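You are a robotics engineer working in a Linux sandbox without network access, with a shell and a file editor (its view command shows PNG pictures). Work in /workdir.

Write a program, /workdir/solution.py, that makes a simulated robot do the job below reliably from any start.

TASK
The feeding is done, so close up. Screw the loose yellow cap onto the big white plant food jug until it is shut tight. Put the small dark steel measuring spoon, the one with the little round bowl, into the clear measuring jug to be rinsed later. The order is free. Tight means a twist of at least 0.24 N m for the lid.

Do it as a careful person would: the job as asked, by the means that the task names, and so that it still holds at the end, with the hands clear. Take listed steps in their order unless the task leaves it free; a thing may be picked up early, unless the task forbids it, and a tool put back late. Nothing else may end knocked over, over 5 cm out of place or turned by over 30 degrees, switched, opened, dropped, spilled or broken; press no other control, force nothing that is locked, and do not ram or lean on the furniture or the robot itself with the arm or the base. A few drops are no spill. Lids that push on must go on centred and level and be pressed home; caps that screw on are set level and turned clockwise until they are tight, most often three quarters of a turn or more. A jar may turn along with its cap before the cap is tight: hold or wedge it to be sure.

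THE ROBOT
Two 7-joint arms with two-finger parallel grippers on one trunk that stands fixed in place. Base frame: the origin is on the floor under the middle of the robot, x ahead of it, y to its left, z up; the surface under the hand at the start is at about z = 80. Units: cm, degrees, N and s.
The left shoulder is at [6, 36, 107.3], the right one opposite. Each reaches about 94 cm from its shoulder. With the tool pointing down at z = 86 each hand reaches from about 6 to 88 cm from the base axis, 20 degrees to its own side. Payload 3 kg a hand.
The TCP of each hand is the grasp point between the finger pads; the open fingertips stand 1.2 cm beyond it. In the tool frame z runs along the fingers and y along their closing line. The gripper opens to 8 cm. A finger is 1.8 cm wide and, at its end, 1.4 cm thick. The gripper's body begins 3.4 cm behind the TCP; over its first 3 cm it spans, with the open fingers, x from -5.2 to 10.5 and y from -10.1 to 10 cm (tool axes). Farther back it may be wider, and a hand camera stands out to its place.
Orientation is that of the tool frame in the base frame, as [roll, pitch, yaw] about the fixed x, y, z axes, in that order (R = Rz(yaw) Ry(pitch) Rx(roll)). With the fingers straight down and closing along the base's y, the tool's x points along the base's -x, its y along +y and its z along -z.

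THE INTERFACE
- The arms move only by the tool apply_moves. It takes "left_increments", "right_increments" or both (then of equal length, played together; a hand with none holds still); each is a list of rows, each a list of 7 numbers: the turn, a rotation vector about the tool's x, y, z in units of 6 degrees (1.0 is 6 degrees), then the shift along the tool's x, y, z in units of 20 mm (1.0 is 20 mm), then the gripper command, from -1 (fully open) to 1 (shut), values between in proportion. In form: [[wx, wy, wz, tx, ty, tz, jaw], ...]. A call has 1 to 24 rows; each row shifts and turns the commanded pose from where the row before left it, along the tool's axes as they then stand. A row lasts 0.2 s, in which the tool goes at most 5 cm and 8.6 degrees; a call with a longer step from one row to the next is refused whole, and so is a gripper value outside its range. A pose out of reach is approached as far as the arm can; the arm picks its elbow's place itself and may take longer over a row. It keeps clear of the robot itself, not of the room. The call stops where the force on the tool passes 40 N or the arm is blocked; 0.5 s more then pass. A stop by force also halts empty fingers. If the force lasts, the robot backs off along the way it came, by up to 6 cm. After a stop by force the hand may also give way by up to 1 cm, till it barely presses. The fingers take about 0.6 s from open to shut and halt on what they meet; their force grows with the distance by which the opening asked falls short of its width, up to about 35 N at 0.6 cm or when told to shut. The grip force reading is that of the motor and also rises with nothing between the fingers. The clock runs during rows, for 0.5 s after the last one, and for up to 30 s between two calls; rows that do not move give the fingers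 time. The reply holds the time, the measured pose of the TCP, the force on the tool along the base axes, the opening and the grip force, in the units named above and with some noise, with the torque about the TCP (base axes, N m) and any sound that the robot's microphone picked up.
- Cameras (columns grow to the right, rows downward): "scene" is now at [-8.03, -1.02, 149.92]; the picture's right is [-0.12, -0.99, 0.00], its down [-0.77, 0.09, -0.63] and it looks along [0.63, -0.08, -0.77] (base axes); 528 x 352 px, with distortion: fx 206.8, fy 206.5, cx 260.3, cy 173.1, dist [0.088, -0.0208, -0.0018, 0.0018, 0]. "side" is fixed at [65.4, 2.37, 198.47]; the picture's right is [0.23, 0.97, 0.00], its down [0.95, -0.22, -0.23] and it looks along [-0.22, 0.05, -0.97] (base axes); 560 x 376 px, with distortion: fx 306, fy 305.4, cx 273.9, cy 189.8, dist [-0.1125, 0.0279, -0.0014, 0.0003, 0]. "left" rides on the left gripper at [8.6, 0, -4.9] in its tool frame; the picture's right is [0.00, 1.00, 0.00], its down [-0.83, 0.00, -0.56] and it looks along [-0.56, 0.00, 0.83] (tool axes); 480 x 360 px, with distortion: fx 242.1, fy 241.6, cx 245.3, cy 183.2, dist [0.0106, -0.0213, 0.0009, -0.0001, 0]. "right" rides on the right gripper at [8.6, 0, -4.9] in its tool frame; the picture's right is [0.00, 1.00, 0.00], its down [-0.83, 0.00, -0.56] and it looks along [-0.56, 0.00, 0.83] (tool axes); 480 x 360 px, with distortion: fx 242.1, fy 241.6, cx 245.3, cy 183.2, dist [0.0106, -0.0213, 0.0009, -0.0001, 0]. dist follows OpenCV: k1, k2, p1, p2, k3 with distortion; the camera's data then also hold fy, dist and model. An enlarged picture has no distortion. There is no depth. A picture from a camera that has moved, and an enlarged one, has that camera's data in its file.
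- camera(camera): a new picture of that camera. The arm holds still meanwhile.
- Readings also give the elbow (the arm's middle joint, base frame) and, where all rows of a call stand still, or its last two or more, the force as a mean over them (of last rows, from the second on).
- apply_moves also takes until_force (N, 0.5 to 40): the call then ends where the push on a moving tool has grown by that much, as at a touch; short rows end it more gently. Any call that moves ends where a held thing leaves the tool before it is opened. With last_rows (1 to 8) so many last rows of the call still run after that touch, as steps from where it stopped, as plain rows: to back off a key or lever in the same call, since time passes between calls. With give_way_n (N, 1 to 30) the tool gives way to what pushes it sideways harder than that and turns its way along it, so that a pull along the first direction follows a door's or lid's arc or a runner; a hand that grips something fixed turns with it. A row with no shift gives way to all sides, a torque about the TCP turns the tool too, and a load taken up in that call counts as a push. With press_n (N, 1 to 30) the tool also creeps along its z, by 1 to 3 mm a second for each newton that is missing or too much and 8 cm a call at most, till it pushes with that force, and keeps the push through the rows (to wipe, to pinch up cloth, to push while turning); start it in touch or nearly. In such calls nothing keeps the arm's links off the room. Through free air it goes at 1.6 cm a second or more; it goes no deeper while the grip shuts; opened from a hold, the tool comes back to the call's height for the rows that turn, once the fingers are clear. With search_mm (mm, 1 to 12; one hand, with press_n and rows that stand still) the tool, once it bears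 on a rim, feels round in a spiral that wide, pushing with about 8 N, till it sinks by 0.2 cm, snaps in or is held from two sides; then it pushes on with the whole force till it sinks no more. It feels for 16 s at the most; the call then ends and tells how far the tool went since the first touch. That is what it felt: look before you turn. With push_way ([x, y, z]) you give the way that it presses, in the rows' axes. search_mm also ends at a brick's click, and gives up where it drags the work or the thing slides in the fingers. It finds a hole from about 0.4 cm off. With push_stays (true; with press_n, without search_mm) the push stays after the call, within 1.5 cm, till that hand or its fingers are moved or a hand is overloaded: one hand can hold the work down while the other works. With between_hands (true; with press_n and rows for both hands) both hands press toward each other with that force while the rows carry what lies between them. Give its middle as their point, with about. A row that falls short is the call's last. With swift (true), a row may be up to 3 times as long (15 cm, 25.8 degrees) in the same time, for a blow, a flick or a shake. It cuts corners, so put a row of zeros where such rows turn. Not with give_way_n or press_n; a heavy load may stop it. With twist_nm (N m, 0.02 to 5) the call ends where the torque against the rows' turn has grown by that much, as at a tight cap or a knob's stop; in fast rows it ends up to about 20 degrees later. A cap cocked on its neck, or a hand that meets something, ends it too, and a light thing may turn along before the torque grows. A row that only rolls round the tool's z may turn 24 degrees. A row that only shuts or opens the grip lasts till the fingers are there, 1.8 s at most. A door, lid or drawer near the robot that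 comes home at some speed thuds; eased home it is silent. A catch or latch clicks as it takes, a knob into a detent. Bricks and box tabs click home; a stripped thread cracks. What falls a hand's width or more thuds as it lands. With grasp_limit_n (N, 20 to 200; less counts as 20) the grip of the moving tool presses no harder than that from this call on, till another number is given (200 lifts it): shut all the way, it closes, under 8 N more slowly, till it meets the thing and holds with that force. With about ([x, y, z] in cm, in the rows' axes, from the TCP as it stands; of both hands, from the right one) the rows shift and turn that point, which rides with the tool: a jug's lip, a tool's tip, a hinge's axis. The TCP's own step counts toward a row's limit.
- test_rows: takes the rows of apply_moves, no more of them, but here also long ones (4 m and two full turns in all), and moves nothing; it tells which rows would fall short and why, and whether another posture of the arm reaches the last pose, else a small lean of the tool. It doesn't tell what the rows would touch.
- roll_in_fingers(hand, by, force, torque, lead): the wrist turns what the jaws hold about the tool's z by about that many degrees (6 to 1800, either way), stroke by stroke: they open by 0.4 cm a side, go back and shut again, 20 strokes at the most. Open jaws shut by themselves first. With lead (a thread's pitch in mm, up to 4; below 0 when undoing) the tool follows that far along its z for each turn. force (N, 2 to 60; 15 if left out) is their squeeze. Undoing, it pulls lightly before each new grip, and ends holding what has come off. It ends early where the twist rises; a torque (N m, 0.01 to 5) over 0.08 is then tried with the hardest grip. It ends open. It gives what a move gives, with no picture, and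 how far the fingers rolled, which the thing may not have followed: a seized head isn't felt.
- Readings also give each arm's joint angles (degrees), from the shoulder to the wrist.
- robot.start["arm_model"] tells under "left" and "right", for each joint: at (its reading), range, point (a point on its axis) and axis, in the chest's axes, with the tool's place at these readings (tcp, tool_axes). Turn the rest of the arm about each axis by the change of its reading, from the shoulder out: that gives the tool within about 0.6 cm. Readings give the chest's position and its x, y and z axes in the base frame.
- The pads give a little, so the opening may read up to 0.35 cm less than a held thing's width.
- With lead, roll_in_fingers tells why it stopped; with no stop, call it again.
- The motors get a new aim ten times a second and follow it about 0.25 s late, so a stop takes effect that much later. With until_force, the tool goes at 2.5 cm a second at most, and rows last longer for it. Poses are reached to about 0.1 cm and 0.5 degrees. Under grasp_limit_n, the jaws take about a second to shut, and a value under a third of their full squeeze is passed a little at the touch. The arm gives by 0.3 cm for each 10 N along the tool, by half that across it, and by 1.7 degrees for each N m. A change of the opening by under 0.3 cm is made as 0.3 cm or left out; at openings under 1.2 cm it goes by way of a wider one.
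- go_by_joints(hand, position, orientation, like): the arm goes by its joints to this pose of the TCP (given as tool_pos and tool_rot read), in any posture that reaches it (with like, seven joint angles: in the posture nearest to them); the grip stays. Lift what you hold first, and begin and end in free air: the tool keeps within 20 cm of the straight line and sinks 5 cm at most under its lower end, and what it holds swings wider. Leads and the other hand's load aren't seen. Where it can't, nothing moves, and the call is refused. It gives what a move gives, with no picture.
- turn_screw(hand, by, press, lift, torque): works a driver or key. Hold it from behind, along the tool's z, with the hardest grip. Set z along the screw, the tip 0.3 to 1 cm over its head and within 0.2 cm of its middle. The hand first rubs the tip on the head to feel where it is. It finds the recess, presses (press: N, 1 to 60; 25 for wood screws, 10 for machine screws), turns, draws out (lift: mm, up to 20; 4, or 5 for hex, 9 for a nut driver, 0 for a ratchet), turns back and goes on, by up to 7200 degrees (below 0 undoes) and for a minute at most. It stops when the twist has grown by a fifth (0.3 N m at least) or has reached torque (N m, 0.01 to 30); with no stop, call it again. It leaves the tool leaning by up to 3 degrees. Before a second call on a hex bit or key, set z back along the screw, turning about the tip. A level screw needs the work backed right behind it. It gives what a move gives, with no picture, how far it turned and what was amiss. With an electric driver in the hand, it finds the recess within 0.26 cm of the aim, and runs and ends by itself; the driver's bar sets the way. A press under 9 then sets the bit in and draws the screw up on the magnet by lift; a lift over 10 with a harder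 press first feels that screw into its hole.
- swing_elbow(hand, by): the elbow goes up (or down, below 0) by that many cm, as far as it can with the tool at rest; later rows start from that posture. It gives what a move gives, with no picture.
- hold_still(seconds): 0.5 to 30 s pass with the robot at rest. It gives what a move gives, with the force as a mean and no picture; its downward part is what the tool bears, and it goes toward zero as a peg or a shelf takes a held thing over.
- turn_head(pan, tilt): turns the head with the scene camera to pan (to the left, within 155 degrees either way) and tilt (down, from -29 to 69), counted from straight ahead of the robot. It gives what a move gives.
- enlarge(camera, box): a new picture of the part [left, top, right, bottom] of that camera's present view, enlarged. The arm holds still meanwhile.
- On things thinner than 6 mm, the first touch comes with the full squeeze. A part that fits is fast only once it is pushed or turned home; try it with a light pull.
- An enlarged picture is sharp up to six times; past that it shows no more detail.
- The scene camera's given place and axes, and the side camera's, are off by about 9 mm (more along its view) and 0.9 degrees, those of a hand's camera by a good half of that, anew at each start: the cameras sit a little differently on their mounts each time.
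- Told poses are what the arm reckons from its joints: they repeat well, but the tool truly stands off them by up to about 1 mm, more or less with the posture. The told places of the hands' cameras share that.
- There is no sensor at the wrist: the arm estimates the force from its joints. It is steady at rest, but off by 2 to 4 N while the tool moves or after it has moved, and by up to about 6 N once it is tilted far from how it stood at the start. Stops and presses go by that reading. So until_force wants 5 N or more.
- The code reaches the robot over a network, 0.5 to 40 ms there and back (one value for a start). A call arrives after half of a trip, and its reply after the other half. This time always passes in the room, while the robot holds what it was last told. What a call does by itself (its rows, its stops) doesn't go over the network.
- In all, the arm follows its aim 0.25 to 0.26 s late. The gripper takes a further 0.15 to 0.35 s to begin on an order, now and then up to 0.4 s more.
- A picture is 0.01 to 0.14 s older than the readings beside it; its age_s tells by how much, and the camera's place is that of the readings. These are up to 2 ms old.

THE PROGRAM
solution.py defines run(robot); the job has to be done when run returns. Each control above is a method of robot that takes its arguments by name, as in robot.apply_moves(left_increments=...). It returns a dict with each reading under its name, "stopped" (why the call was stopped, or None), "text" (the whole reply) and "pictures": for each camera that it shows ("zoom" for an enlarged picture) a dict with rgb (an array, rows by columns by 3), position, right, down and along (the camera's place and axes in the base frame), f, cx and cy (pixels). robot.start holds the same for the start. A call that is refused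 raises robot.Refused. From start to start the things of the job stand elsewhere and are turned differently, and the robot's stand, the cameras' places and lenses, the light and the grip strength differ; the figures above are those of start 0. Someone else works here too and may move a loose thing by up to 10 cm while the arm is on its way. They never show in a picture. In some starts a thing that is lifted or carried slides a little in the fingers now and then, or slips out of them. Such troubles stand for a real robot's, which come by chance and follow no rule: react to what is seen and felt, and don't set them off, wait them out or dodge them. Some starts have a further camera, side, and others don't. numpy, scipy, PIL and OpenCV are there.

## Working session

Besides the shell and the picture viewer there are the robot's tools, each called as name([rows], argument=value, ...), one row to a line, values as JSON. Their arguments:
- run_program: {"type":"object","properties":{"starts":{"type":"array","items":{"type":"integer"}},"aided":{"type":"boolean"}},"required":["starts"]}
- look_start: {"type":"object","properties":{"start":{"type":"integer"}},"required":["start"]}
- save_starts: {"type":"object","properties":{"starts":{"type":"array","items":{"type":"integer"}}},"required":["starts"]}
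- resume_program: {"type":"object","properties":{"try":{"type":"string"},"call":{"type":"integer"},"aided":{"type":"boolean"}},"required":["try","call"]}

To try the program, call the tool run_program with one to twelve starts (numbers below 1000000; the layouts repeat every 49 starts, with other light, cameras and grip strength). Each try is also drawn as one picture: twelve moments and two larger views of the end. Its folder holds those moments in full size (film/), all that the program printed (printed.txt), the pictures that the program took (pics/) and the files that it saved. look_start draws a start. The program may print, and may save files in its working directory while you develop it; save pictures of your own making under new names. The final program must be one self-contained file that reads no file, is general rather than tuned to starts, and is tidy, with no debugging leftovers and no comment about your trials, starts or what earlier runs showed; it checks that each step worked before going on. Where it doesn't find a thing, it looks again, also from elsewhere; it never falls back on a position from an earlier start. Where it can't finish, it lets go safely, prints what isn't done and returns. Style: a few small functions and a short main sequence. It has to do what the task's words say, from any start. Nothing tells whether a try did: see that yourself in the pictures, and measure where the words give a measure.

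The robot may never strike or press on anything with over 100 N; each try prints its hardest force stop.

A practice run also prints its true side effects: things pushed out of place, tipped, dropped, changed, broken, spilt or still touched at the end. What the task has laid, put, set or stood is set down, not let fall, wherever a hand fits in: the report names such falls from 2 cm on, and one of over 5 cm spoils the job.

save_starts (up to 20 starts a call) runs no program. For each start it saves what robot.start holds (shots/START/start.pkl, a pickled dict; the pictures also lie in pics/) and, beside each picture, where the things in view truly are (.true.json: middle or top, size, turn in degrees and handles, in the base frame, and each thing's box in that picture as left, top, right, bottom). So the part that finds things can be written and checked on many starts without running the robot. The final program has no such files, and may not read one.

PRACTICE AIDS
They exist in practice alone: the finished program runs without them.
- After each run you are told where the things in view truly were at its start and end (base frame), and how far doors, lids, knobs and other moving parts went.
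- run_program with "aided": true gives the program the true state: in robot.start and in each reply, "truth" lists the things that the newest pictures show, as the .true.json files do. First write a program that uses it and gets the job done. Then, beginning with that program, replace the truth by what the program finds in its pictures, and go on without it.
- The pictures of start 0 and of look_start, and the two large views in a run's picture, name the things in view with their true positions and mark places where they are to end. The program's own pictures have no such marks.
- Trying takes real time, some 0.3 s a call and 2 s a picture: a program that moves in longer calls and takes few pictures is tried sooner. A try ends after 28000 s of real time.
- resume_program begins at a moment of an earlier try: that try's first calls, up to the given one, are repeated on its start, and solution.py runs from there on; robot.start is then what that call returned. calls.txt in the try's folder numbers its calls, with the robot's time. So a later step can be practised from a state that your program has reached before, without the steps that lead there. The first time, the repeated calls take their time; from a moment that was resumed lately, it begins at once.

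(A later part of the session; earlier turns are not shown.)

```bash
cd /workdir; cat > dev/summ.py <<'E'
import pickle,json,glob,os
for s in range(49):
    d=pickle.load(open(f'shots/{s}/start.pkl','rb'))
    th={}
    for f in glob.glob(f'shots/{s}/pics/*.true.json'):
        for t in json.load(open(f))['things']: th[t['name']]=t
    print(s,'side' in d['pictures'],'L',d['left_tool_pos'],'R',d['right_tool_pos'],d['head pan, tilt'])
    for n,t in th.items(): print('     ',n,{k:v for k,v in t.items() if k not in('name','box','size','foot_top_z')}.values())
E
python3 dev/summ.py | sed 's/dict_values//'
```

```text
0 True L [56.63, 32.82, 134.65] R [47.68, -9.0, 127.62] [-7.0, 50.8]
      plant food jug ([[34.2, 1.6, 93.4], -97.0, 0, [[33.4, -5.3, 97.1]]])
      measuring spoon ([[81.0, 10.6, 80.4], -25.0, 10])
      measuring jug ([[62.1, 26.5, 87.3], -90.0, 1, [[62.1, 18.5, 88.0]]])
1 True L [52.6, 11.71, 132.22] R [54.98, -27.38, 135.17] [-7.1, 53.6]
      plant food jug ([[30.1, -25.0, 93.4], -112.0, 0, [[27.5, -31.5, 97.1]]])
      measuring spoon ([[76.0, 0.6, 80.4], -25.0, 10])
      measuring jug ([[57.1, 16.5, 87.3], -90.0, 1, [[57.1, 8.5, 88.0]]])
2 True L [44.38, 19.62, 135.45] R [60.04, -29.56, 131.2] [-9.4, 34.5]
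      plant food jug ([[51.3, -26.7, 93.4], 113.0, 0, [[48.6, -20.3, 97.1]]])
      measuring spoon ([[81.0, 5.6, 80.4], -25.0, 10])
      measuring jug ([[62.1, 21.5, 87.3], -90.0, 1, [[62.1, 13.5, 88.0]]])
      sack top ([[100.4, -24.5, 113.2], [[106.8, -7.3, 109.7], [99.5, -9.4, 101.3], [90.3, -39.6, 102.5], [106.4, -35.3, 101.3]], 127.7])
3 True L [49.36, 39.52, 133.38] R [53.87, -9.28, 127.76] [26.8, 51.0]
      plant food jug ([[27.0, -0.5, 93.4], 169.0, 0, [[20.2, 0.8, 97.1]]])
      measuring spoon ([[76.0, 10.6, 80.4], -25.0, 10])
      measuring jug ([[57.1, 26.5, 87.3], -90.0, 1, [[57.1, 18.5, 88.0]]])
      pouch top ([[76.9, -5.8, 92.7], [[83.7, -1.0, 96.3], [77.6, 2.0, 89.2], [70.4, -10.0, 89.2], [75.8, -14.0, 96.3]], 97.6])
      grow bag rim ([[37.9, 63.6, 99.3], [[54.2, 67.6, 103.5], [36.0, 79.7, 94.9], [20.6, 65.7, 103.7], [39.9, 46.8, 103.4]], 104.6])
4 True L [55.67, 6.06, 125.22] R [44.4, -36.57, 128.66] [6.1, 50.4]
      plant food jug ([[46.6, -20.9, 93.4], -10.0, 0, [[53.4, -22.1, 97.1]]])
      measuring spoon ([[76.0, -14.4, 80.4], -25.0, 10])
      measuring jug ([[57.1, 1.5, 87.3], -90.0, 1, [[57.1, -6.5, 88.0]]])
5 True L [59.59, 34.99, 128.46] R [46.85, -12.55, 135.26] [6.0, 52.2]
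      plant food jug ([[39.6, -8.2, 93.4], -147.0, 0, [[33.7, -12.0, 97.1]]])
      measuring spoon ([[76.0, 5.6, 80.4], -25.0, 10])
      measuring jug ([[57.1, 21.5, 87.3], -90.0, 1, [[57.1, 13.5, 88.0]]])
      grow bag rim ([[37.9, 58.6, 99.3], [[54.2, 62.6, 103.5], [36.0, 74.7, 94.9], [20.6, 60.7, 103.7], [39.9, 41.8, 103.4]], 104.6])
6 True L [47.97, 28.24, 135.19] R [46.41, -14.3, 135.8] [-1.0, 53.8]
      plant food jug ([[30.5, -6.3, 93.4], -68.0, 0, [[33.1, -12.7, 97.1]]])
      measuring spoon ([[76.0, 5.6, 80.4], -25.0, 10])
      measuring jug ([[57.1, 21.5, 87.3], -90.0, 1, [[57.1, 13.5, 88.0]]])
7 True L [55.6, 30.72, 129.04] R [47.84, -8.04, 133.14] [-1.1, 51.5]
      plant food jug ([[43.2, 0.3, 93.4], -27.0, 0, [[49.4, -2.8, 97.1]]])
      measuring spoon ([[76.0, 10.6, 80.4], -25.0, 10])
      measuring jug ([[57.1, 26.5, 87.3], -90.0, 1, [[57.1, 18.5, 88.0]]])
8 True L [48.24, 4.98, 134.05] R [43.15, -33.99, 135.39] [-24.3, 39.9]
      plant food jug ([[50.1, -25.9, 93.4], -174.0, 0, [[43.2, -26.6, 97.1]]])
      measuring spoon ([[81.0, -19.4, 80.4], -25.0, 10])
      measuring jug ([[62.1, -3.5, 87.3], -90.0, 1, [[62.1, -11.5, 88.0]]])
9 True L [51.52, 13.68, 126.6] R [50.87, -33.79, 129.33] [-10.0, 46.2]
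      plant food jug ([[37.7, -34.3, 93.4], 168.0, 0, [[30.9, -32.8, 97.1]]])
      measuring spoon ([[76.0, 0.6, 80.4], -25.0, 10])
      measuring jug ([[57.1, 16.5, 87.3], -90.0, 1, [[57.1, 8.5, 88.0]]])
10 True L [44.79, 18.64, 134.0] R [44.93, -18.44, 127.39] [-0.1, 47.4]
      plant food jug ([[42.1, -8.8, 93.4], 151.0, 0, [[36.0, -5.5, 97.1]]])
      measuring spoon ([[76.0, 5.6, 80.4], -25.0, 10])
      measuring jug ([[57.1, 21.5, 87.3], -90.0, 1, [[57.1, 13.5, 88.0]]])
11 True L [55.62, 27.25, 130.93] R [47.58, -28.13, 130.55] [-6.9, 47.9]
      plant food jug ([[36.4, -15.8, 93.4], 156.0, 0, [[30.0, -13.0, 97.1]]])
      measuring spoon ([[81.0, 0.6, 80.4], -25.0, 10])
      measuring jug ([[62.1, 16.5, 87.3], -90.0, 1, [[62.1, 8.5, 88.0]]])
      grow bag rim ([[42.9, 53.6, 99.3], [[59.2, 57.6, 103.5], [41.0, 69.7, 94.9], [25.6, 55.7, 103.7], [44.9, 36.8, 103.4]], 104.6])
12 True L [48.16, 23.37, 133.0] R [57.04, -24.47, 127.07] [-8.9, 45.4]
      plant food jug ([[34.6, -24.9, 93.4], -70.0, 0, [[37.0, -31.4, 97.1]]])
      measuring spoon ([[76.0, 5.6, 80.4], -25.0, 10])
      measuring jug ([[57.1, 21.5, 87.3], -90.0, 1, [[57.1, 13.5, 88.0]]])
      sack top ([[95.4, -24.5, 113.2], [[101.8, -7.2, 109.7], [94.5, -9.3, 101.3], [85.3, -39.6, 102.5], [101.4, -35.3, 101.3]], 127.7])
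      pouch top ([[76.9, -10.7, 92.7], [[83.7, -5.9, 96.3], [77.6, -3.0, 89.2], [70.4, -15.0, 89.2], [75.8, -19.0, 96.3]], 97.6])
13 True L [55.05, 18.91, 127.55] R [47.15, -24.7, 135.43] [-9.9, 52.1]
      plant food jug ([[38.3, -29.1, 93.4], -127.0, 0, [[34.2, -34.7, 97.1]]])
      measuring spoon ([[76.0, 0.6, 80.4], -25.0, 10])
      measuring jug ([[57.1, 16.5, 87.3], -90.0, 1, [[57.1, 8.5, 88.0]]])
14 True L [48.41, 21.93, 129.55] R [46.42, -14.06, 135.21] [13.9, 45.0]
      plant food jug ([[36.2, -9.3, 93.4], 111.0, 0, [[33.8, -2.8, 97.1]]])
      measuring spoon ([[76.0, 5.6, 80.4], -25.0, 10])
      measuring jug ([[57.1, 21.5, 87.3], -90.0, 1, [[57.1, 13.5, 88.0]]])
15 True L [52.47, 37.88, 132.09] R [45.7, -16.5, 135.84] [-8.6, 37.9]
      plant food jug ([[51.9, -6.0, 93.4], 64.0, 0, [[54.9, 0.3, 97.1]]])
      measuring spoon ([[81.0, 10.6, 80.4], -25.0, 10])
      measuring jug ([[62.1, 26.5, 87.3], -90.0, 1, [[62.1, 18.5, 88.0]]])
      grow bag rim ([[42.9, 63.6, 99.3], [[59.2, 67.6, 103.5], [40.9, 79.7, 94.9], [25.6, 65.7, 103.7], [44.9, 46.8, 103.4]], 104.6])
16 True L [63.8, 26.75, 126.75] R [58.59, -29.33, 129.31] [-7.5, 49.8]
      plant food jug ([[43.3, -17.2, 93.4], 122.0, 0, [[39.6, -11.3, 97.1]]])
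      measuring spoon ([[76.0, 5.6, 80.4], -25.0, 10])
      measuring jug ([[57.1, 21.5, 87.3], -90.0, 1, [[57.1, 13.5, 88.0]]])
      sack top ([[95.4, -24.5, 113.2], [[101.8, -7.3, 109.7], [94.5, -9.4, 101.3], [85.3, -39.6, 102.5], [101.4, -35.3, 101.3]], 127.7])
      pouch top ([[76.9, -10.8, 92.7], [[83.7, -6.0, 96.3], [77.6, -3.0, 89.2], [70.4, -15.0, 89.2], [75.8, -19.0, 96.3]], 97.6])
17 True L [47.06, 11.77, 131.16] R [63.69, -27.88, 125.44] [-12.8, 37.8]
      plant food jug ([[44.6, -22.7, 93.4], -174.0, 0, [[37.7, -23.4, 97.1]]])
      measuring spoon ([[76.0, 0.6, 80.4], -25.0, 10])
      measuring jug ([[57.1, 16.5, 87.3], -90.0, 1, [[57.1, 8.5, 88.0]]])
      sack top ([[95.4, -29.5, 113.2], [[101.8, -12.3, 109.7], [94.5, -14.4, 101.3], [85.3, -44.6, 102.5], [101.4, -40.3, 101.3]], 127.7])
      pouch top ([[76.9, -15.8, 92.7], [[83.7, -11.0, 96.3], [77.6, -8.0, 89.2], [70.4, -20.0, 89.2], [75.8, -24.0, 96.3]], 97.6])
      mycorrhizae pouch ([[70.9, -12.2, 85.4], -121.0, 43])
      worm castings sack ([[89.3, -27.1, 90.5], -125.0, 0])
18 True L [48.11, 5.81, 127.57] R [46.75, -35.19, 129.63] [-22.6, 49.2]
      plant food jug ([[34.5, -21.2, 93.4], 1.0, 0, [[41.4, -21.1, 97.1]]])
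      measuring spoon ([[76.0, -14.4, 80.4], -25.0, 10])
      measuring jug ([[57.1, 1.5, 87.3], -90.0, 1, [[57.1, -6.5, 88.0]]])
      grow bag rim ([[37.9, 38.6, 99.3], [[54.2, 42.6, 103.5], [36.0, 54.7, 94.9], [20.6, 40.7, 103.7], [39.9, 21.8, 103.4]], 104.6])
19 True L [60.08, 28.9, 130.04] R [55.69, -21.47, 127.89] [13.1, 43.8]
      plant food jug ([[49.7, -10.7, 93.4], 121.0, 0, [[46.1, -4.8, 97.1]]])
      measuring spoon ([[81.0, 10.6, 80.4], -25.0, 10])
      measuring jug ([[62.1, 26.5, 87.3], -90.0, 1, [[62.1, 18.5, 88.0]]])
20 True L [42.65, 23.21, 134.48] R [54.47, -20.08, 131.26] [-5.6, 39.3]
      plant food jug ([[47.6, -12.0, 93.4], 78.0, 0, [[49.0, -5.2, 97.1]]])
      measuring spoon ([[76.0, 10.6, 80.4], -25.0, 10])
      measuring jug ([[57.1, 26.5, 87.3], -90.0, 1, [[57.1, 18.5, 88.0]]])
      sack top ([[95.4, -19.5, 113.2], [[101.8, -2.3, 109.7], [94.5, -4.4, 101.3], [85.3, -34.6, 102.5], [101.4, -30.3, 101.3]], 127.7])
21 True L [46.05, 15.25, 135.04] R [54.53, -20.27, 127.12] [6.0, 51.2]
      plant food jug ([[44.8, -14.4, 93.4], 152.0, 0, [[38.7, -11.1, 97.1]]])
      measuring spoon ([[81.0, 0.6, 80.4], -25.0, 10])
      measuring jug ([[62.1, 16.5, 87.3], -90.0, 1, [[62.1, 8.5, 88.0]]])
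      pouch top ([[81.9, -15.7, 92.7], [[88.7, -10.9, 96.3], [82.6, -8.0, 89.2], [75.4, -20.0, 89.2], [80.8, -24.0, 96.3]], 97.6])
22 True L [50.09, 24.55, 133.67] R [46.06, -14.95, 127.47] [3.3, 58.8]
      plant food jug ([[27.6, -7.2, 93.4], 135.0, 0, [[22.7, -2.3, 97.1]]])
      measuring spoon ([[76.0, 5.6, 80.4], -25.0, 10])
      measuring jug ([[57.1, 21.5, 87.3], -90.0, 1, [[57.1, 13.5, 88.0]]])
23 True L [47.8, 25.24, 128.79] R [47.75, -8.6, 132.49] [0.5, 53.3]
      plant food jug ([[30.5, -7.5, 93.4], 148.0, 0, [[24.6, -3.8, 97.1]]])
      measuring spoon ([[76.0, 10.6, 80.4], -25.0, 10])
      measuring jug ([[57.1, 26.5, 87.3], -90.0, 1, [[57.1, 18.5, 88.0]]])
24 True L [52.72, 13.26, 129.44] R [48.16, -23.75, 127.7] [-4.3, 43.6]
      plant food jug ([[37.9, -23.6, 93.4], 33.0, 0, [[43.7, -19.8, 97.1]]])
      measuring spoon ([[76.0, 0.6, 80.4], -25.0, 10])
      measuring jug ([[57.1, 16.5, 87.3], -90.0, 1, [[57.1, 8.5, 88.0]]])
25 True L [44.84, 26.28, 132.89] R [53.3, -22.99, 131.8] [6.6, 47.2]
      plant food jug ([[34.5, -13.9, 93.4], 107.0, 0, [[32.4, -7.3, 97.1]]])
      measuring spoon ([[76.0, 5.6, 80.4], -25.0, 10])
      measuring jug ([[57.1, 21.5, 87.3], -90.0, 1, [[57.1, 13.5, 88.0]]])
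26 True L [51.64, 28.91, 125.35] R [63.59, -20.47, 125.53] [-11.7, 56.9]
      plant food jug ([[31.8, -8.0, 93.4], -93.0, 0, [[31.5, -14.9, 97.1]]])
      measuring spoon ([[76.0, 5.6, 80.4], -25.0, 10])
      measuring jug ([[57.1, 21.5, 87.3], -90.0, 1, [[57.1, 13.5, 88.0]]])
      sack top ([[95.4, -24.5, 113.2], [[101.8, -7.3, 109.7], [94.5, -9.4, 101.3], [85.3, -39.6, 102.5], [101.4, -35.3, 101.3]], 127.7])
      pouch top ([[76.9, -10.8, 92.7], [[83.7, -6.0, 96.3], [77.6, -3.0, 89.2], [70.4, -15.0, 89.2], [75.8, -19.0, 96.3]], 97.6])
      grow bag rim ([[37.9, 58.6, 99.3], [[54.2, 62.6, 103.5], [36.0, 74.7, 94.9], [20.6, 60.7, 103.7], [39.9, 41.8, 103.4]], 104.6])
      mycorrhizae pouch ([[70.9, -7.2, 85.4], -121.0, 43])
27 True L [46.61, 13.39, 132.93] R [50.6, -22.86, 133.26] [0.6, 53.4]
      plant food jug ([[37.8, -22.8, 93.4], -93.0, 0, [[37.4, -29.7, 97.1]]])
      measuring spoon ([[76.0, 5.6, 80.4], -25.0, 10])
      measuring jug ([[57.1, 21.5, 87.3], -90.0, 1, [[57.1, 13.5, 88.0]]])
28 True L [45.0, 17.93, 127.45] R [46.58, -13.56, 134.43] [-5.1, 47.8]
      plant food jug ([[45.5, -10.0, 93.4], 22.0, 0, [[51.9, -7.4, 97.1]]])
      measuring spoon ([[76.0, 5.6, 80.4], -25.0, 10])
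      measuring jug ([[57.1, 21.5, 87.3], -90.0, 1, [[57.1, 13.5, 88.0]]])
29 True L [57.9, 21.88, 130.58] R [49.15, -15.07, 126.6] [13.6, 49.8]
      plant food jug ([[42.2, -10.2, 93.4], 58.0, 0, [[45.9, -4.3, 97.1]]])
      measuring spoon ([[81.0, 0.6, 80.4], -25.0, 10])
      measuring jug ([[62.1, 16.5, 87.3], -90.0, 1, [[62.1, 8.5, 88.0]]])
30 True L [46.8, 21.76, 129.14] R [44.83, -18.79, 134.79] [-8.4, 55.6]
      plant food jug ([[31.5, -24.6, 93.4], -33.0, 0, [[37.4, -28.3, 97.1]]])
      measuring spoon ([[76.0, 5.6, 80.4], -25.0, 10])
      measuring jug ([[57.1, 21.5, 87.3], -90.0, 1, [[57.1, 13.5, 88.0]]])
31 True L [54.54, 17.36, 131.67] R [47.87, -28.58, 131.32] [5.4, 54.7]
      plant food jug ([[48.7, -26.0, 93.4], 75.0, 0, [[50.5, -19.3, 97.1]]])
      measuring spoon ([[76.0, 5.6, 80.4], -25.0, 10])
      measuring jug ([[57.1, 21.5, 87.3], -90.0, 1, [[57.1, 13.5, 88.0]]])
32 True L [57.04, 22.15, 128.59] R [59.25, -32.35, 128.63] [-16.0, 45.3]
      plant food jug ([[33.7, -20.0, 93.4], 112.0, 0, [[31.1, -13.6, 97.1]]])
      measuring spoon ([[76.0, 0.6, 80.4], -25.0, 10])
      measuring jug ([[57.1, 16.5, 87.3], -90.0, 1, [[57.1, 8.5, 88.0]]])
      sack top ([[95.4, -29.5, 113.2], [[101.8, -12.2, 109.7], [94.5, -14.3, 101.3], [85.3, -44.6, 102.5], [101.4, -40.3, 101.3]], 127.7])
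      pouch top ([[76.9, -15.7, 92.7], [[83.7, -10.9, 96.3], [77.6, -8.0, 89.2], [70.4, -20.0, 89.2], [75.8, -24.0, 96.3]], 97.6])
33 True L [62.57, 25.96, 128.95] R [48.71, -23.72, 130.45] [-17.9, 58.1]
      plant food jug ([[26.9, -17.6, 93.4], -130.0, 0, [[22.4, -22.9, 97.1]]])
      measuring spoon ([[76.0, 5.6, 80.4], -25.0, 10])
      measuring jug ([[57.1, 21.5, 87.3], -90.0, 1, [[57.1, 13.5, 88.0]]])
34 True L [50.21, 38.92, 126.12] R [48.12, -6.18, 133.01] [-6.3, 58.3]
      plant food jug ([[34.0, -1.4, 93.4], -155.0, 0, [[27.7, -4.3, 97.1]]])
      measuring spoon ([[76.0, 10.6, 80.4], -25.0, 10])
      measuring jug ([[57.1, 26.5, 87.3], -90.0, 1, [[57.1, 18.5, 88.0]]])
      grow bag rim ([[37.9, 63.6, 99.3], [[54.2, 67.6, 103.5], [35.9, 79.7, 94.9], [20.6, 65.7, 103.7], [39.9, 46.8, 103.4]], 104.6])
35 True L [44.04, 20.31, 132.03] R [51.63, -22.37, 126.63] [3.0, 38.6]
      plant food jug ([[48.2, -12.9, 93.4], -74.0, 0, [[50.1, -19.6, 97.1]]])
      measuring spoon ([[81.0, 0.6, 80.4], -25.0, 10])
      measuring jug ([[62.1, 16.5, 87.3], -90.0, 1, [[62.1, 8.5, 88.0]]])
36 True L [58.52, 36.82, 131.0] R [61.14, -15.13, 126.21] [19.9, 51.3]
      plant food jug ([[22.9, -1.4, 93.4], -85.0, 0, [[23.6, -8.3, 97.1]]])
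      measuring spoon ([[76.0, 5.6, 80.4], -25.0, 10])
      measuring jug ([[57.1, 21.5, 87.3], -90.0, 1, [[57.1, 13.5, 88.0]]])
      pouch top ([[76.9, -10.8, 92.7], [[83.7, -6.0, 96.3], [77.6, -3.0, 89.2], [70.4, -15.0, 89.2], [75.8, -19.0, 96.3]], 97.6])
      sack top ([[95.4, -24.5, 113.2], [[101.8, -7.3, 109.7], [94.5, -9.4, 101.3], [85.3, -39.6, 102.5], [101.4, -35.3, 101.3]], 127.7])
      mycorrhizae pouch ([[70.9, -7.2, 85.4], -121.0, 43])
      grow bag rim ([[37.9, 58.6, 99.3], [[54.2, 62.6, 103.5], [36.0, 74.7, 94.9], [20.6, 60.7, 103.7], [39.9, 41.8, 103.4]], 104.6])
37 True L [58.12, 21.85, 127.1] R [50.55, -23.82, 128.35] [8.4, 44.4]
      plant food jug ([[54.1, -17.9, 93.4], 113.0, 0, [[51.4, -11.5, 97.1]]])
      measuring spoon ([[81.0, 5.6, 80.4], -25.0, 10])
      measuring jug ([[62.1, 21.5, 87.3], -90.0, 1, [[62.1, 13.5, 88.0]]])
38 True L [52.5, 27.89, 127.59] R [46.83, -12.81, 133.99] [10.5, 55.0]
      plant food jug ([[33.2, -14.6, 93.4], 100.0, 0, [[32.0, -7.8, 97.1]]])
      measuring spoon ([[76.0, 10.6, 80.4], -25.0, 10])
      measuring jug ([[57.1, 26.5, 87.3], -90.0, 1, [[57.1, 18.5, 88.0]]])
39 True L [46.57, 13.58, 134.13] R [42.91, -22.66, 133.57] [-9.4, 47.4]
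      plant food jug ([[37.1, -20.2, 93.4], -45.0, 0, [[42.0, -25.1, 97.1]]])
      measuring spoon ([[76.0, 0.6, 80.4], -25.0, 10])
      measuring jug ([[57.1, 16.5, 87.3], -90.0, 1, [[57.1, 8.5, 88.0]]])
40 True L [50.54, 23.81, 132.97] R [47.01, -11.93, 135.02] [1.8, 51.9]
      plant food jug ([[46.9, -4.5, 93.4], 72.0, 0, [[49.0, 2.1, 97.1]]])
      measuring spoon ([[76.0, 5.6, 80.4], -25.0, 10])
      measuring jug ([[57.1, 21.5, 87.3], -90.0, 1, [[57.1, 13.5, 88.0]]])
41 True L [52.0, 15.96, 127.5] R [52.95, -26.6, 128.14] [-5.3, 52.2]
      plant food jug ([[28.7, -19.7, 93.4], 123.0, 0, [[24.9, -13.9, 97.1]]])
      measuring spoon ([[76.0, -4.4, 80.4], -25.0, 10])
      measuring jug ([[57.1, 11.5, 87.3], -90.0, 1, [[57.1, 3.5, 88.0]]])
      pouch top ([[76.9, -20.8, 92.7], [[83.7, -16.0, 96.3], [77.6, -13.0, 89.2], [70.3, -25.0, 89.2], [75.8, -29.0, 96.3]], 97.6])
42 True L [53.72, 24.85, 132.76] R [46.04, -15.29, 130.14] [-3.5, 47.1]
      plant food jug ([[55.4, -20.1, 93.4], -83.0, 0, [[56.2, -27.0, 97.1]]])
      measuring spoon ([[86.0, 5.6, 80.4], -25.0, 10])
      measuring jug ([[67.1, 21.5, 87.3], -90.0, 1, [[67.1, 13.5, 88.0]]])
43 True L [49.6, 34.79, 135.3] R [51.14, -14.67, 128.01] [6.7, 47.2]
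      plant food jug ([[53.6, -6.7, 93.4], 86.0, 0, [[54.0, 0.2, 97.1]]])
      measuring spoon ([[81.0, 10.6, 80.4], -25.0, 10])
      measuring jug ([[62.1, 26.5, 87.3], -90.0, 1, [[62.1, 18.5, 88.0]]])
44 True L [53.81, 24.97, 126.48] R [59.41, -19.05, 125.92] [-6.6, 43.8]
      plant food jug ([[41.5, -11.9, 93.4], -42.0, 0, [[46.7, -16.5, 97.1]]])
      measuring spoon ([[76.0, 5.6, 80.4], -25.0, 10])
      measuring jug ([[57.1, 21.5, 87.3], -90.0, 1, [[57.1, 13.5, 88.0]]])
      pouch top ([[76.9, -10.8, 92.7], [[83.7, -6.0, 96.3], [77.6, -3.0, 89.2], [70.4, -15.0, 89.2], [75.8, -19.0, 96.3]], 97.6])
      sack top ([[95.4, -24.5, 113.2], [[101.8, -7.3, 109.7], [94.5, -9.4, 101.3], [85.3, -39.6, 102.5], [101.4, -35.3, 101.3]], 127.7])
      mycorrhizae pouch ([[70.9, -7.2, 85.4], -121.0, 43])
45 True L [51.3, 11.02, 129.61] R [44.11, -20.17, 134.24] [6.3, 43.6]
      plant food jug ([[43.0, -23.4, 93.4], 97.0, 0, [[42.2, -16.5, 97.1]]])
      measuring spoon ([[76.0, 0.6, 80.4], -25.0, 10])
      measuring jug ([[57.1, 16.5, 87.3], -90.0, 1, [[57.1, 8.5, 88.0]]])
46 True L [47.71, 8.24, 125.7] R [47.82, -25.98, 135.74] [-4.7, 49.0]
      plant food jug ([[49.2, -16.8, 93.4], -9.0, 0, [[56.1, -17.9, 97.1]]])
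      measuring spoon ([[81.0, -9.4, 80.4], -25.0, 10])
      measuring jug ([[62.1, 6.5, 87.3], -90.0, 1, [[62.1, -1.5, 88.0]]])
      grow bag rim ([[42.9, 43.6, 99.3], [[59.2, 47.6, 103.5], [41.0, 59.7, 94.9], [25.6, 45.7, 103.7], [44.9, 26.8, 103.4]], 104.6])
47 True L [49.51, 26.95, 125.6] R [61.16, -24.58, 126.95] [-1.0, 53.6]
      plant food jug ([[49.5, -14.2, 93.4], 68.0, 0, [[52.1, -7.7, 97.1]]])
      measuring spoon ([[81.0, 10.6, 80.4], -25.0, 10])
      measuring jug ([[62.1, 26.5, 87.3], -90.0, 1, [[62.1, 18.5, 88.0]]])
      sack top ([[100.4, -19.5, 113.2], [[106.8, -2.3, 109.7], [99.5, -4.4, 101.3], [90.3, -34.6, 102.5], [106.4, -30.3, 101.3]], 127.7])
      pouch top ([[81.9, -5.8, 92.7], [[88.7, -1.0, 96.3], [82.6, 2.0, 89.2], [75.4, -10.0, 89.2], [80.8, -14.0, 96.3]], 97.6])
48 True L [48.26, 5.06, 133.7] R [54.66, -39.09, 135.7] [-14.0, 41.9]
      plant food jug ([[56.8, -23.5, 93.4], -93.0, 0, [[56.4, -30.5, 97.1]]])
      measuring spoon ([[81.0, -19.4, 80.4], -25.0, 10])
      measuring jug ([[62.1, -3.5, 87.3], -90.0, 1, [[62.1, -11.5, 88.0]]])
      grow bag rim ([[42.9, 33.6, 99.3], [[59.2, 37.6, 103.5], [41.0, 49.7, 94.9], [25.6, 35.7, 103.7], [44.9, 16.8, 103.4]], 104.6])
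```

```bash
cd /workdir; cat > dev/sheet.py <<'E'
import pickle,sys,numpy as np,cv2
cam=sys.argv[1]; ss=list(map(int,sys.argv[3:]))
ims=[]
for s in ss:
    d=pickle.load(open(f'shots/{s}/start.pkl','rb'))
    im=d['pictures'][cam]['rgb'][:,:,::-1].copy()
    im=cv2.resize(im,(520,350))
    cv2.putText(im,str(s),(5,20),0,0.7,(0,0,255),2)
    ims.append(im)
while len(ims)%3: ims.append(ims[0]*0)
cv2.imwrite(sys.argv[2],np.vstack([np.hstack(ims[i:i+3]) for i in range(0,len(ims),3)]))
E
python3 dev/sheet.py side dev/a.png 1 2 3 4 5 6 7 8 9 10 11 12; python3 dev/sheet.py scene dev/b.png 1 2 3 4 5 6 7 8 9 10 11 12
```

```text
(no output)
```

View /workdir/dev/a.png

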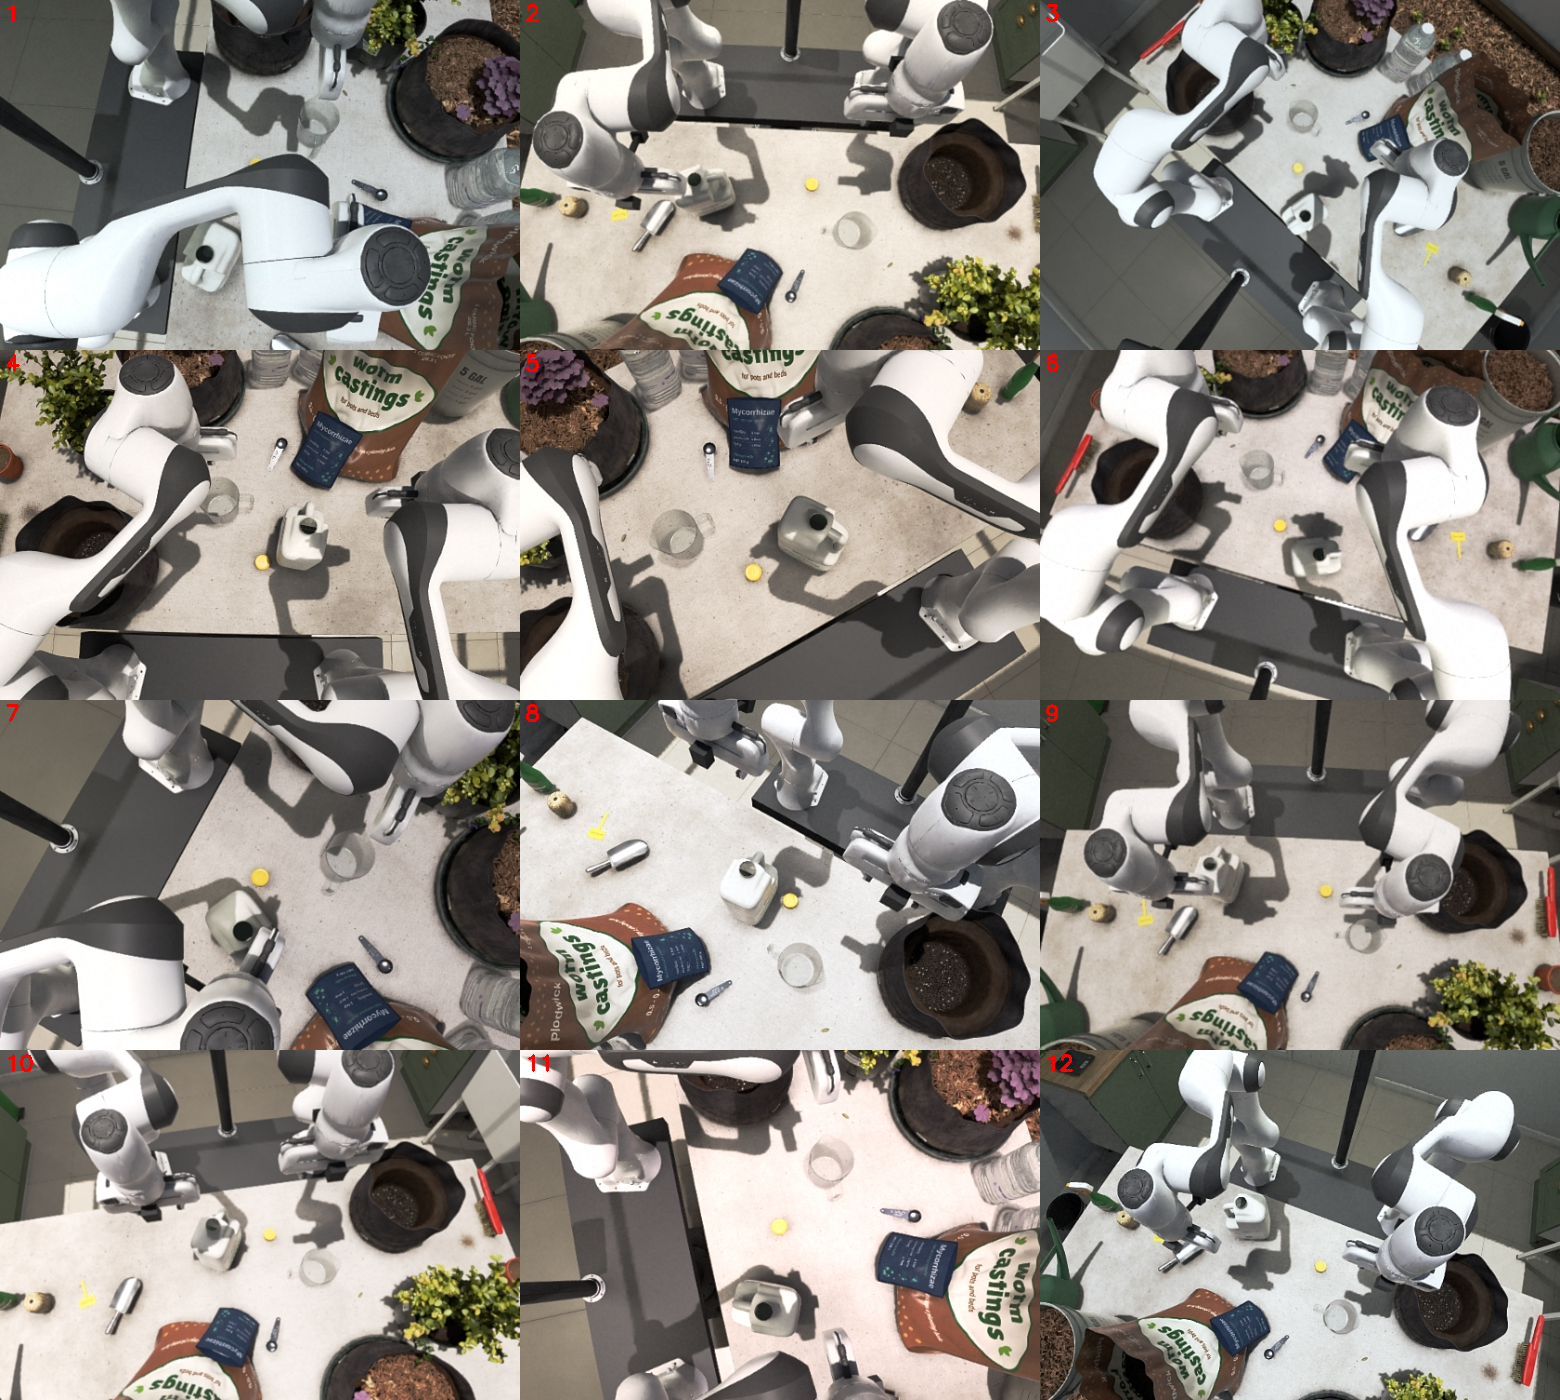

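View /workdir/dev/b.png

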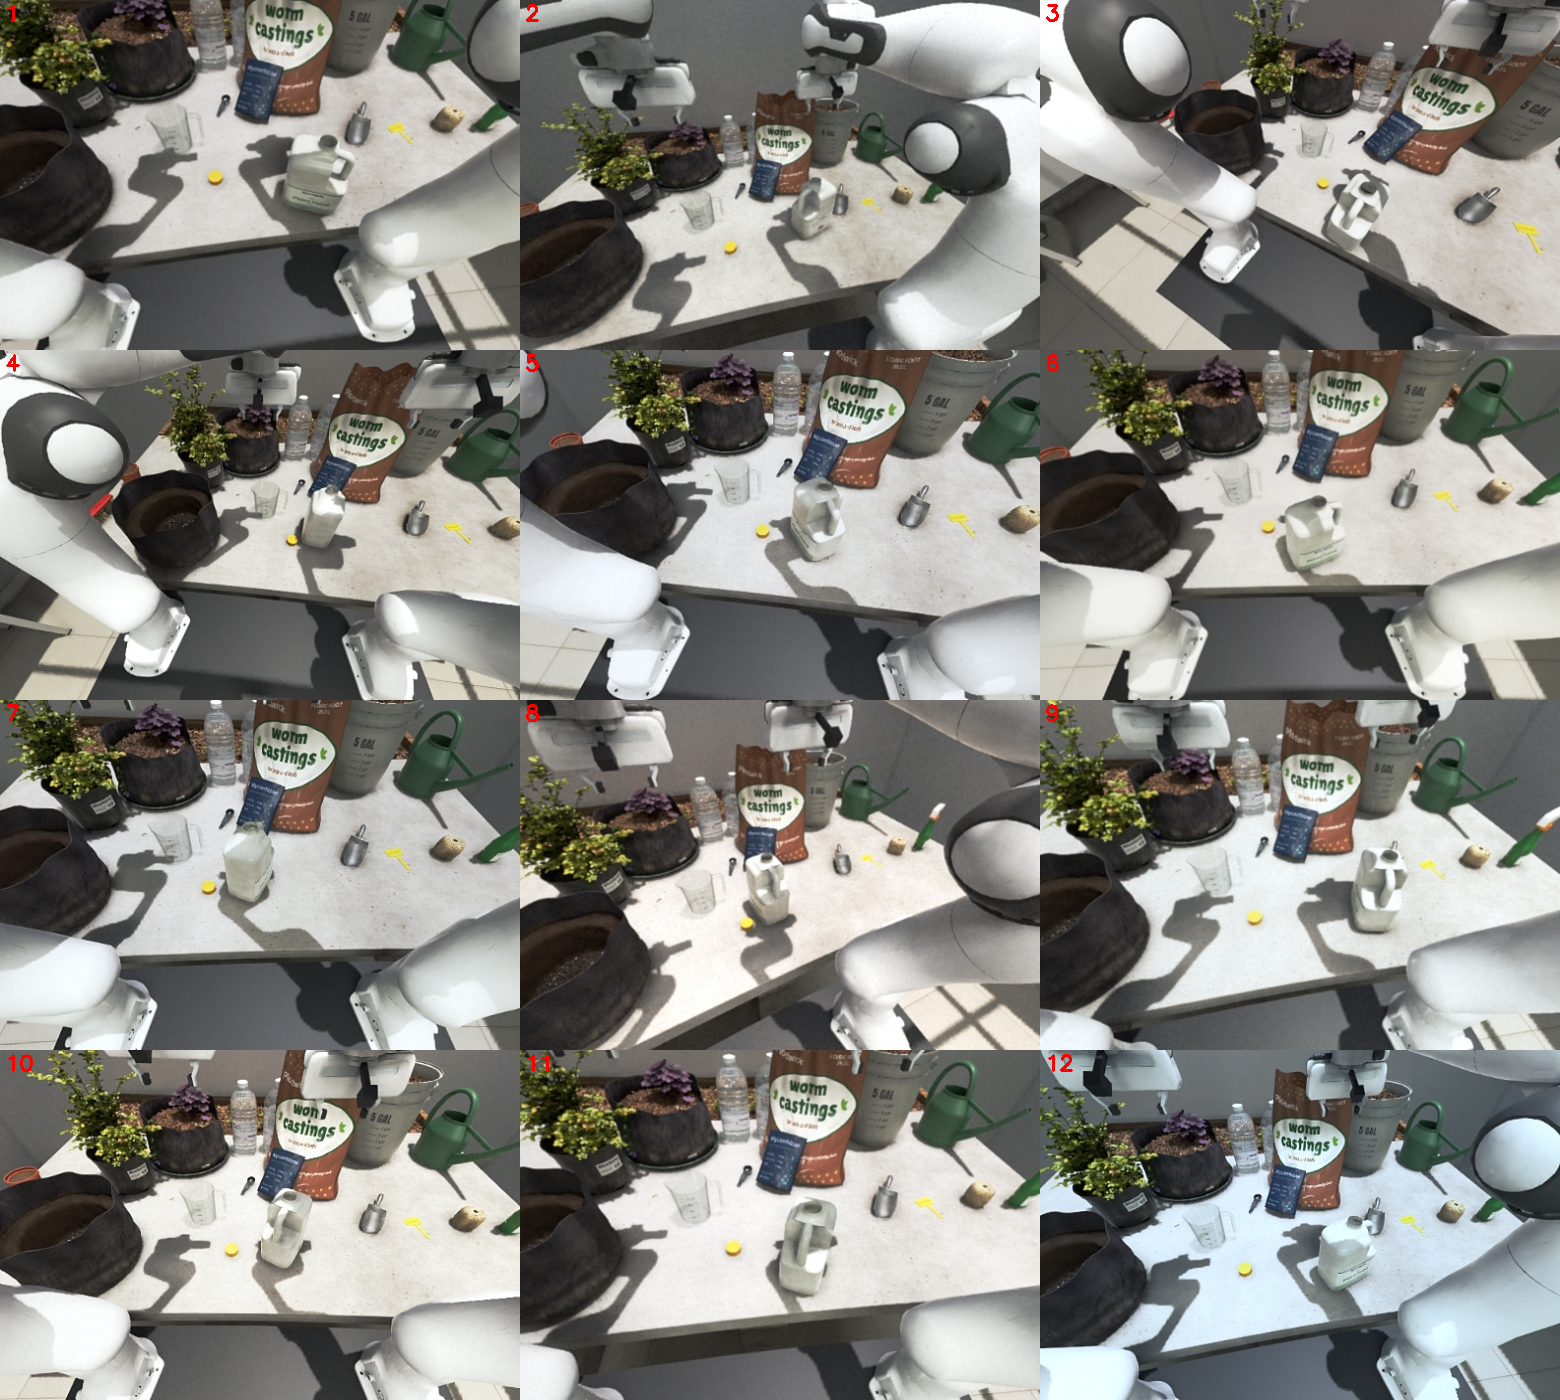

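```bash
cd /workdir; cat > dev/base.py <<'E'
import numpy as np, cv2, pickle
from scipy.spatial.transform import Rotation as Rot

def down(yaw=0.0, lean=0.0):
    """Tool pointing down; yaw 0 has the camera on the robot's side; lean>0 swings the fingers toward the camera's far side."""
    return (Rot.from_euler('z', yaw, degrees=True) * Rot.from_euler('y', 180 - lean, degrees=True)).as_matrix()

class Bot:
    def __init__(s, robot):
        s.r = robot; s.last = robot.start; s.jaw = {'left': -1.0, 'right': -1.0}; s.n = 0; s.log=[]
    def pose(s, h):
        return np.array(s.last[h + '_tool_pos'], float), Rot.from_euler('xyz', s.last[h + '_tool_rot'], degrees=True).as_matrix()
    def call(s, name, **k):
        r = getattr(s.r, name)(**k)
        if 'left_tool_pos' in r: s.last = r
        return r
    def rows(s, h, p1, R1, step=4.0, turn=8.0):
        p0, R0 = s.pose(h)
        w = Rot.from_matrix(R0.T @ R1).as_rotvec()
        n = max(1, int(np.ceil(np.linalg.norm(p1 - p0) / step)), int(np.ceil(np.degrees(np.linalg.norm(w)) / turn)))
        out = []
        for i in range(n):
            R = R0 @ Rot.from_rotvec(w * i / n).as_matrix()
            out.append([*(np.degrees(w) / n / 6), *(R.T @ (p1 - p0) / n / 2), s.jaw[h]])
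        return [[float(x) for x in r] for r in out]
    def move(s, h, p, R=None, step=4.0, turn=8.0, **k):
        R = s.pose(h)[1] if R is None else R
        rows = s.rows(h, np.array(p, float), R, step, turn)
        for i in range(0, len(rows), 24):
            r = s.call('apply_moves', **{h + '_increments': rows[i:i + 24]}, **k)
            if r['stopped']: print('STOP', r['stopped']); break
        q, Q = s.pose(h)
        print(h, 'at', q, 'err', np.round(q - p, 2), round(np.degrees(Rot.from_matrix(Q.T @ R).magnitude()), 2), 'J', s.last[h + '_joint angles'], 'F', s.last[h+'_force'], 'T', s.last[h+'_wrist_torque'], 't', s.last['time'])
        return r
    def grip(s, h, width, **k):
        s.jaw[h] = 1 - width / 4
        r = s.call('apply_moves', **{h + '_increments': [[0, 0, 0, 0, 0, 0, s.jaw[h]]] * 2}, **k)
        print(h, 'grip', r[h + '_width'], r[h + '_grasp_force'], r['stopped'], r['time'])
        return r
    def pic(s, cam, box=None):
        r = s.call('camera', camera=cam) if box is None else s.call('enlarge', camera=cam, box=box)
        p = r['pictures'][cam if box is None else 'zoom']
        s.log.append((cam, box, p, r.get('truth')))
        pickle.dump(s.log, open('log.pkl', 'wb'))
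        return p
E
cat dev/base.py > solution.py; cat >> solution.py <<'E'

def run(robot):
    b = Bot(robot)
    print(robot.start.get('truth'))
    r = b.move('left', [50, 14, 125], down(0, -34)) if False else None
    r = b.move('right', [45, -30, 130], down(0))
    print(r['text']); print(r.keys(), r['pictures'].keys())
    b.move('left', [76, 12, 105], down(0))
    b.pic('left')
    b.move('left', [80, 10.6, 95], down(-25))
    b.pic('left')
    b.move('left', [70, 15, 112], down(0))
    b.move('left', [60, 27, 112], down(0))
    b.pic('left')
    b.move('left', [45, 18, 115], down(0,-15))
    b.pic('left')
    b.move('left', [45, 35, 130], down(0))
    b.move('right', [34, 1.6, 125], down(0))
    b.pic('right')
    b.move('right', [34, 1.6, 115], down(0))
    b.pic('right')
    b.move('right', [34, -25, 125], down(0))
    b.pic('scene', [190, 140, 278, 228])
    b.pic('scene', [130, 105, 230, 175])
    r=robot.enlarge(camera='scene', box=[170,160,220,210])
    print(r['text']); print({k:v for k,v in r['pictures']['zoom'].items() if k!='rgb'}, r['pictures']['zoom']['rgb'].shape)
    r=robot.test_rows(left_increments=[[0,0,0,0,0,1,-1]])
    print(r)
E
```

```text
(no output)
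```

run_program(starts=[0], aided=true)

```text
start 0: the program ran to its end; ended at 18 s after 20 calls; force stops 0; side effects: none; picture: runs/004_start0/film.png
truly, at the start (base frame, cm): plant food jug middle [34.2, 1.6, 93.4], turned -97.0 degrees; measuring spoon middle [81.0, 10.6, 80.4], turned -25.0 degrees; measuring jug middle [62.1, 26.5, 87.3], turned -90.0 degrees
truly, at the end (base frame, cm): plant food jug middle [34.2, 1.6, 93.4], turned -97.0 degrees; measuring spoon middle [81.0, 10.6, 80.4], turned -25.0 degrees; measuring jug middle [62.1, 26.5, 87.3], turned -90.0 degrees; grow bag rim middle [42.9, 63.6, 99.3]
', 'chest axes', 'head pan, tilt', 'truth', 'pictures']) dict_keys([])
left at [ 76.01  12.   105.04] err [0.01 0.   0.04] 0.14 J [14.5, 38.2, 6.8, 66.0, -4.3, 76.1, 20.8] F [-0.7, 0.7, 0.9] T [-0.21, -0.01, -0.01] t 4.5
left at [79.99 10.66 95.14] err [-0.01  0.06  0.14] 0.17 J [13.8, 53.7, 9.5, 54.2, -8.1, 72.5, -3.0] F [0.0, 0.0, -0.7] T [-0.1, 0.11, 0.03] t 5.9
left at [ 69.98  15.02 111.87] err [-0.02  0.02 -0.13] 0.22 J [12.3, 21.9, 7.3, 81.9, -2.7, 76.6, 19.8] F [1.5, -0.5, -0.3] T [0.07, 0.17, -0.03] t 7.8
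left at [ 60.    26.97 111.99] err [ 0.   -0.03 -0.01] 0.44 J [5.7, -2.1, 3.7, 113.8, 0.4, 67.9, 9.1] F [1.5, -0.4, -1.1] T [-0.04, 0.14, -0.05] t 9.1
left at [ 45.03  17.99 114.95] err [ 0.03 -0.01 -0.05] 0.61 J [11.5, -14.5, 9.8, 120.6, 7.1, 88.0, 19.8] F [1.3, 0.5, 0.1] T [-0.2, -0.03, 0.07] t 10.7
left at [ 45.19  35.07 130.  ] err [0.19 0.07 0.  ] 0.62 J [4.7, -27.2, -2.5, 112.1, -0.7, 95.3, 2.1] F [1.4, -0.3, -0.4] T [-0.04, 0.16, -0.06] t 12.5
right at [ 33.98   1.59 125.03] err [-0.02 -0.01  0.03] 0.22 J [28.7, -17.2, 20.7, 109.5, 5.9, 86.8, 48.3] F [1.0, -1.3, 2.4] T [0.09, 0.06, -0.03] t 14.8
right at [ 34.01   1.67 114.96] err [ 0.01  0.07 -0.04] 0.0 J [28.9, -17.6, 21.8, 124.5, 6.8, 72.0, 47.7] F [-0.5, 1.2, 1.2] T [-0.19, -0.15, 0.13] t 16.0
right at [ 34.04 -25.02 124.93] err [ 0.04 -0.02 -0.07] 0.52 J [23.3, -45.4, -1.4, 132.4, -0.5, 92.7, 22.2] F [1.3, 0.1, 0.8] T [-0.14, 0.08, 0.09] t 18.2
7.10 times; it has an f, cx and cy of its own
{'position': array([ -8.02,  -1.04, 149.92]), 'right': array([-1.218e-01, -9.926e-01, -1.000e-04]), 'down': array([-0.7689,  0.0944, -0.6323]), 'along': array([ 0.6276, -0.077 , -0.7747]), 'f': 1469.1, 'cx': 723.1, 'cy': 92.8, 'age_s': 0.107} (354, 528, 3)
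{'stopped': None, 'text': 'every row is in reach', 'every row is in reach': '', 'truth': [{'name': 'plant food jug', 'centre': [34.2, 1.6, 93.4], 'size': [17.0, 11.8, 26.8], 'yaw': -97.0, 'tilt': 0, 'foot_top_z': [80.0, 106.8], 'handles': [[33.4, -5.3, 97.1]]}, {'name': 'measuring spoon', 'centre': [81.0, 10.6, 80.4], 'size': [12.2, 3.9, 1.9], 'yaw': -25.0, 'tilt': 10, 'foot_top_z': [78.4, 82.5]}, {'name': 'measuring jug', 'centre': [62.1, 26.5, 87.3], 'size': [17.3, 12.0, 14.5], 'yaw': -90.0, 'tilt': 1, 'foot_top_z': [80.0, 94.7], 'handles': [[62.1, 18.5, 88.0]]}, {'name': 'grow bag rim', 'centre': [42.9, 63.6, 99.3], 'corners': [[59.2, 67.6, 103.5], [41.0, 79.7, 94.9], [25.6, 65.7, 103.7], [44.9, 46.8, 103.4]], 'top_z': 104.6}], 'pictures': {}}
```

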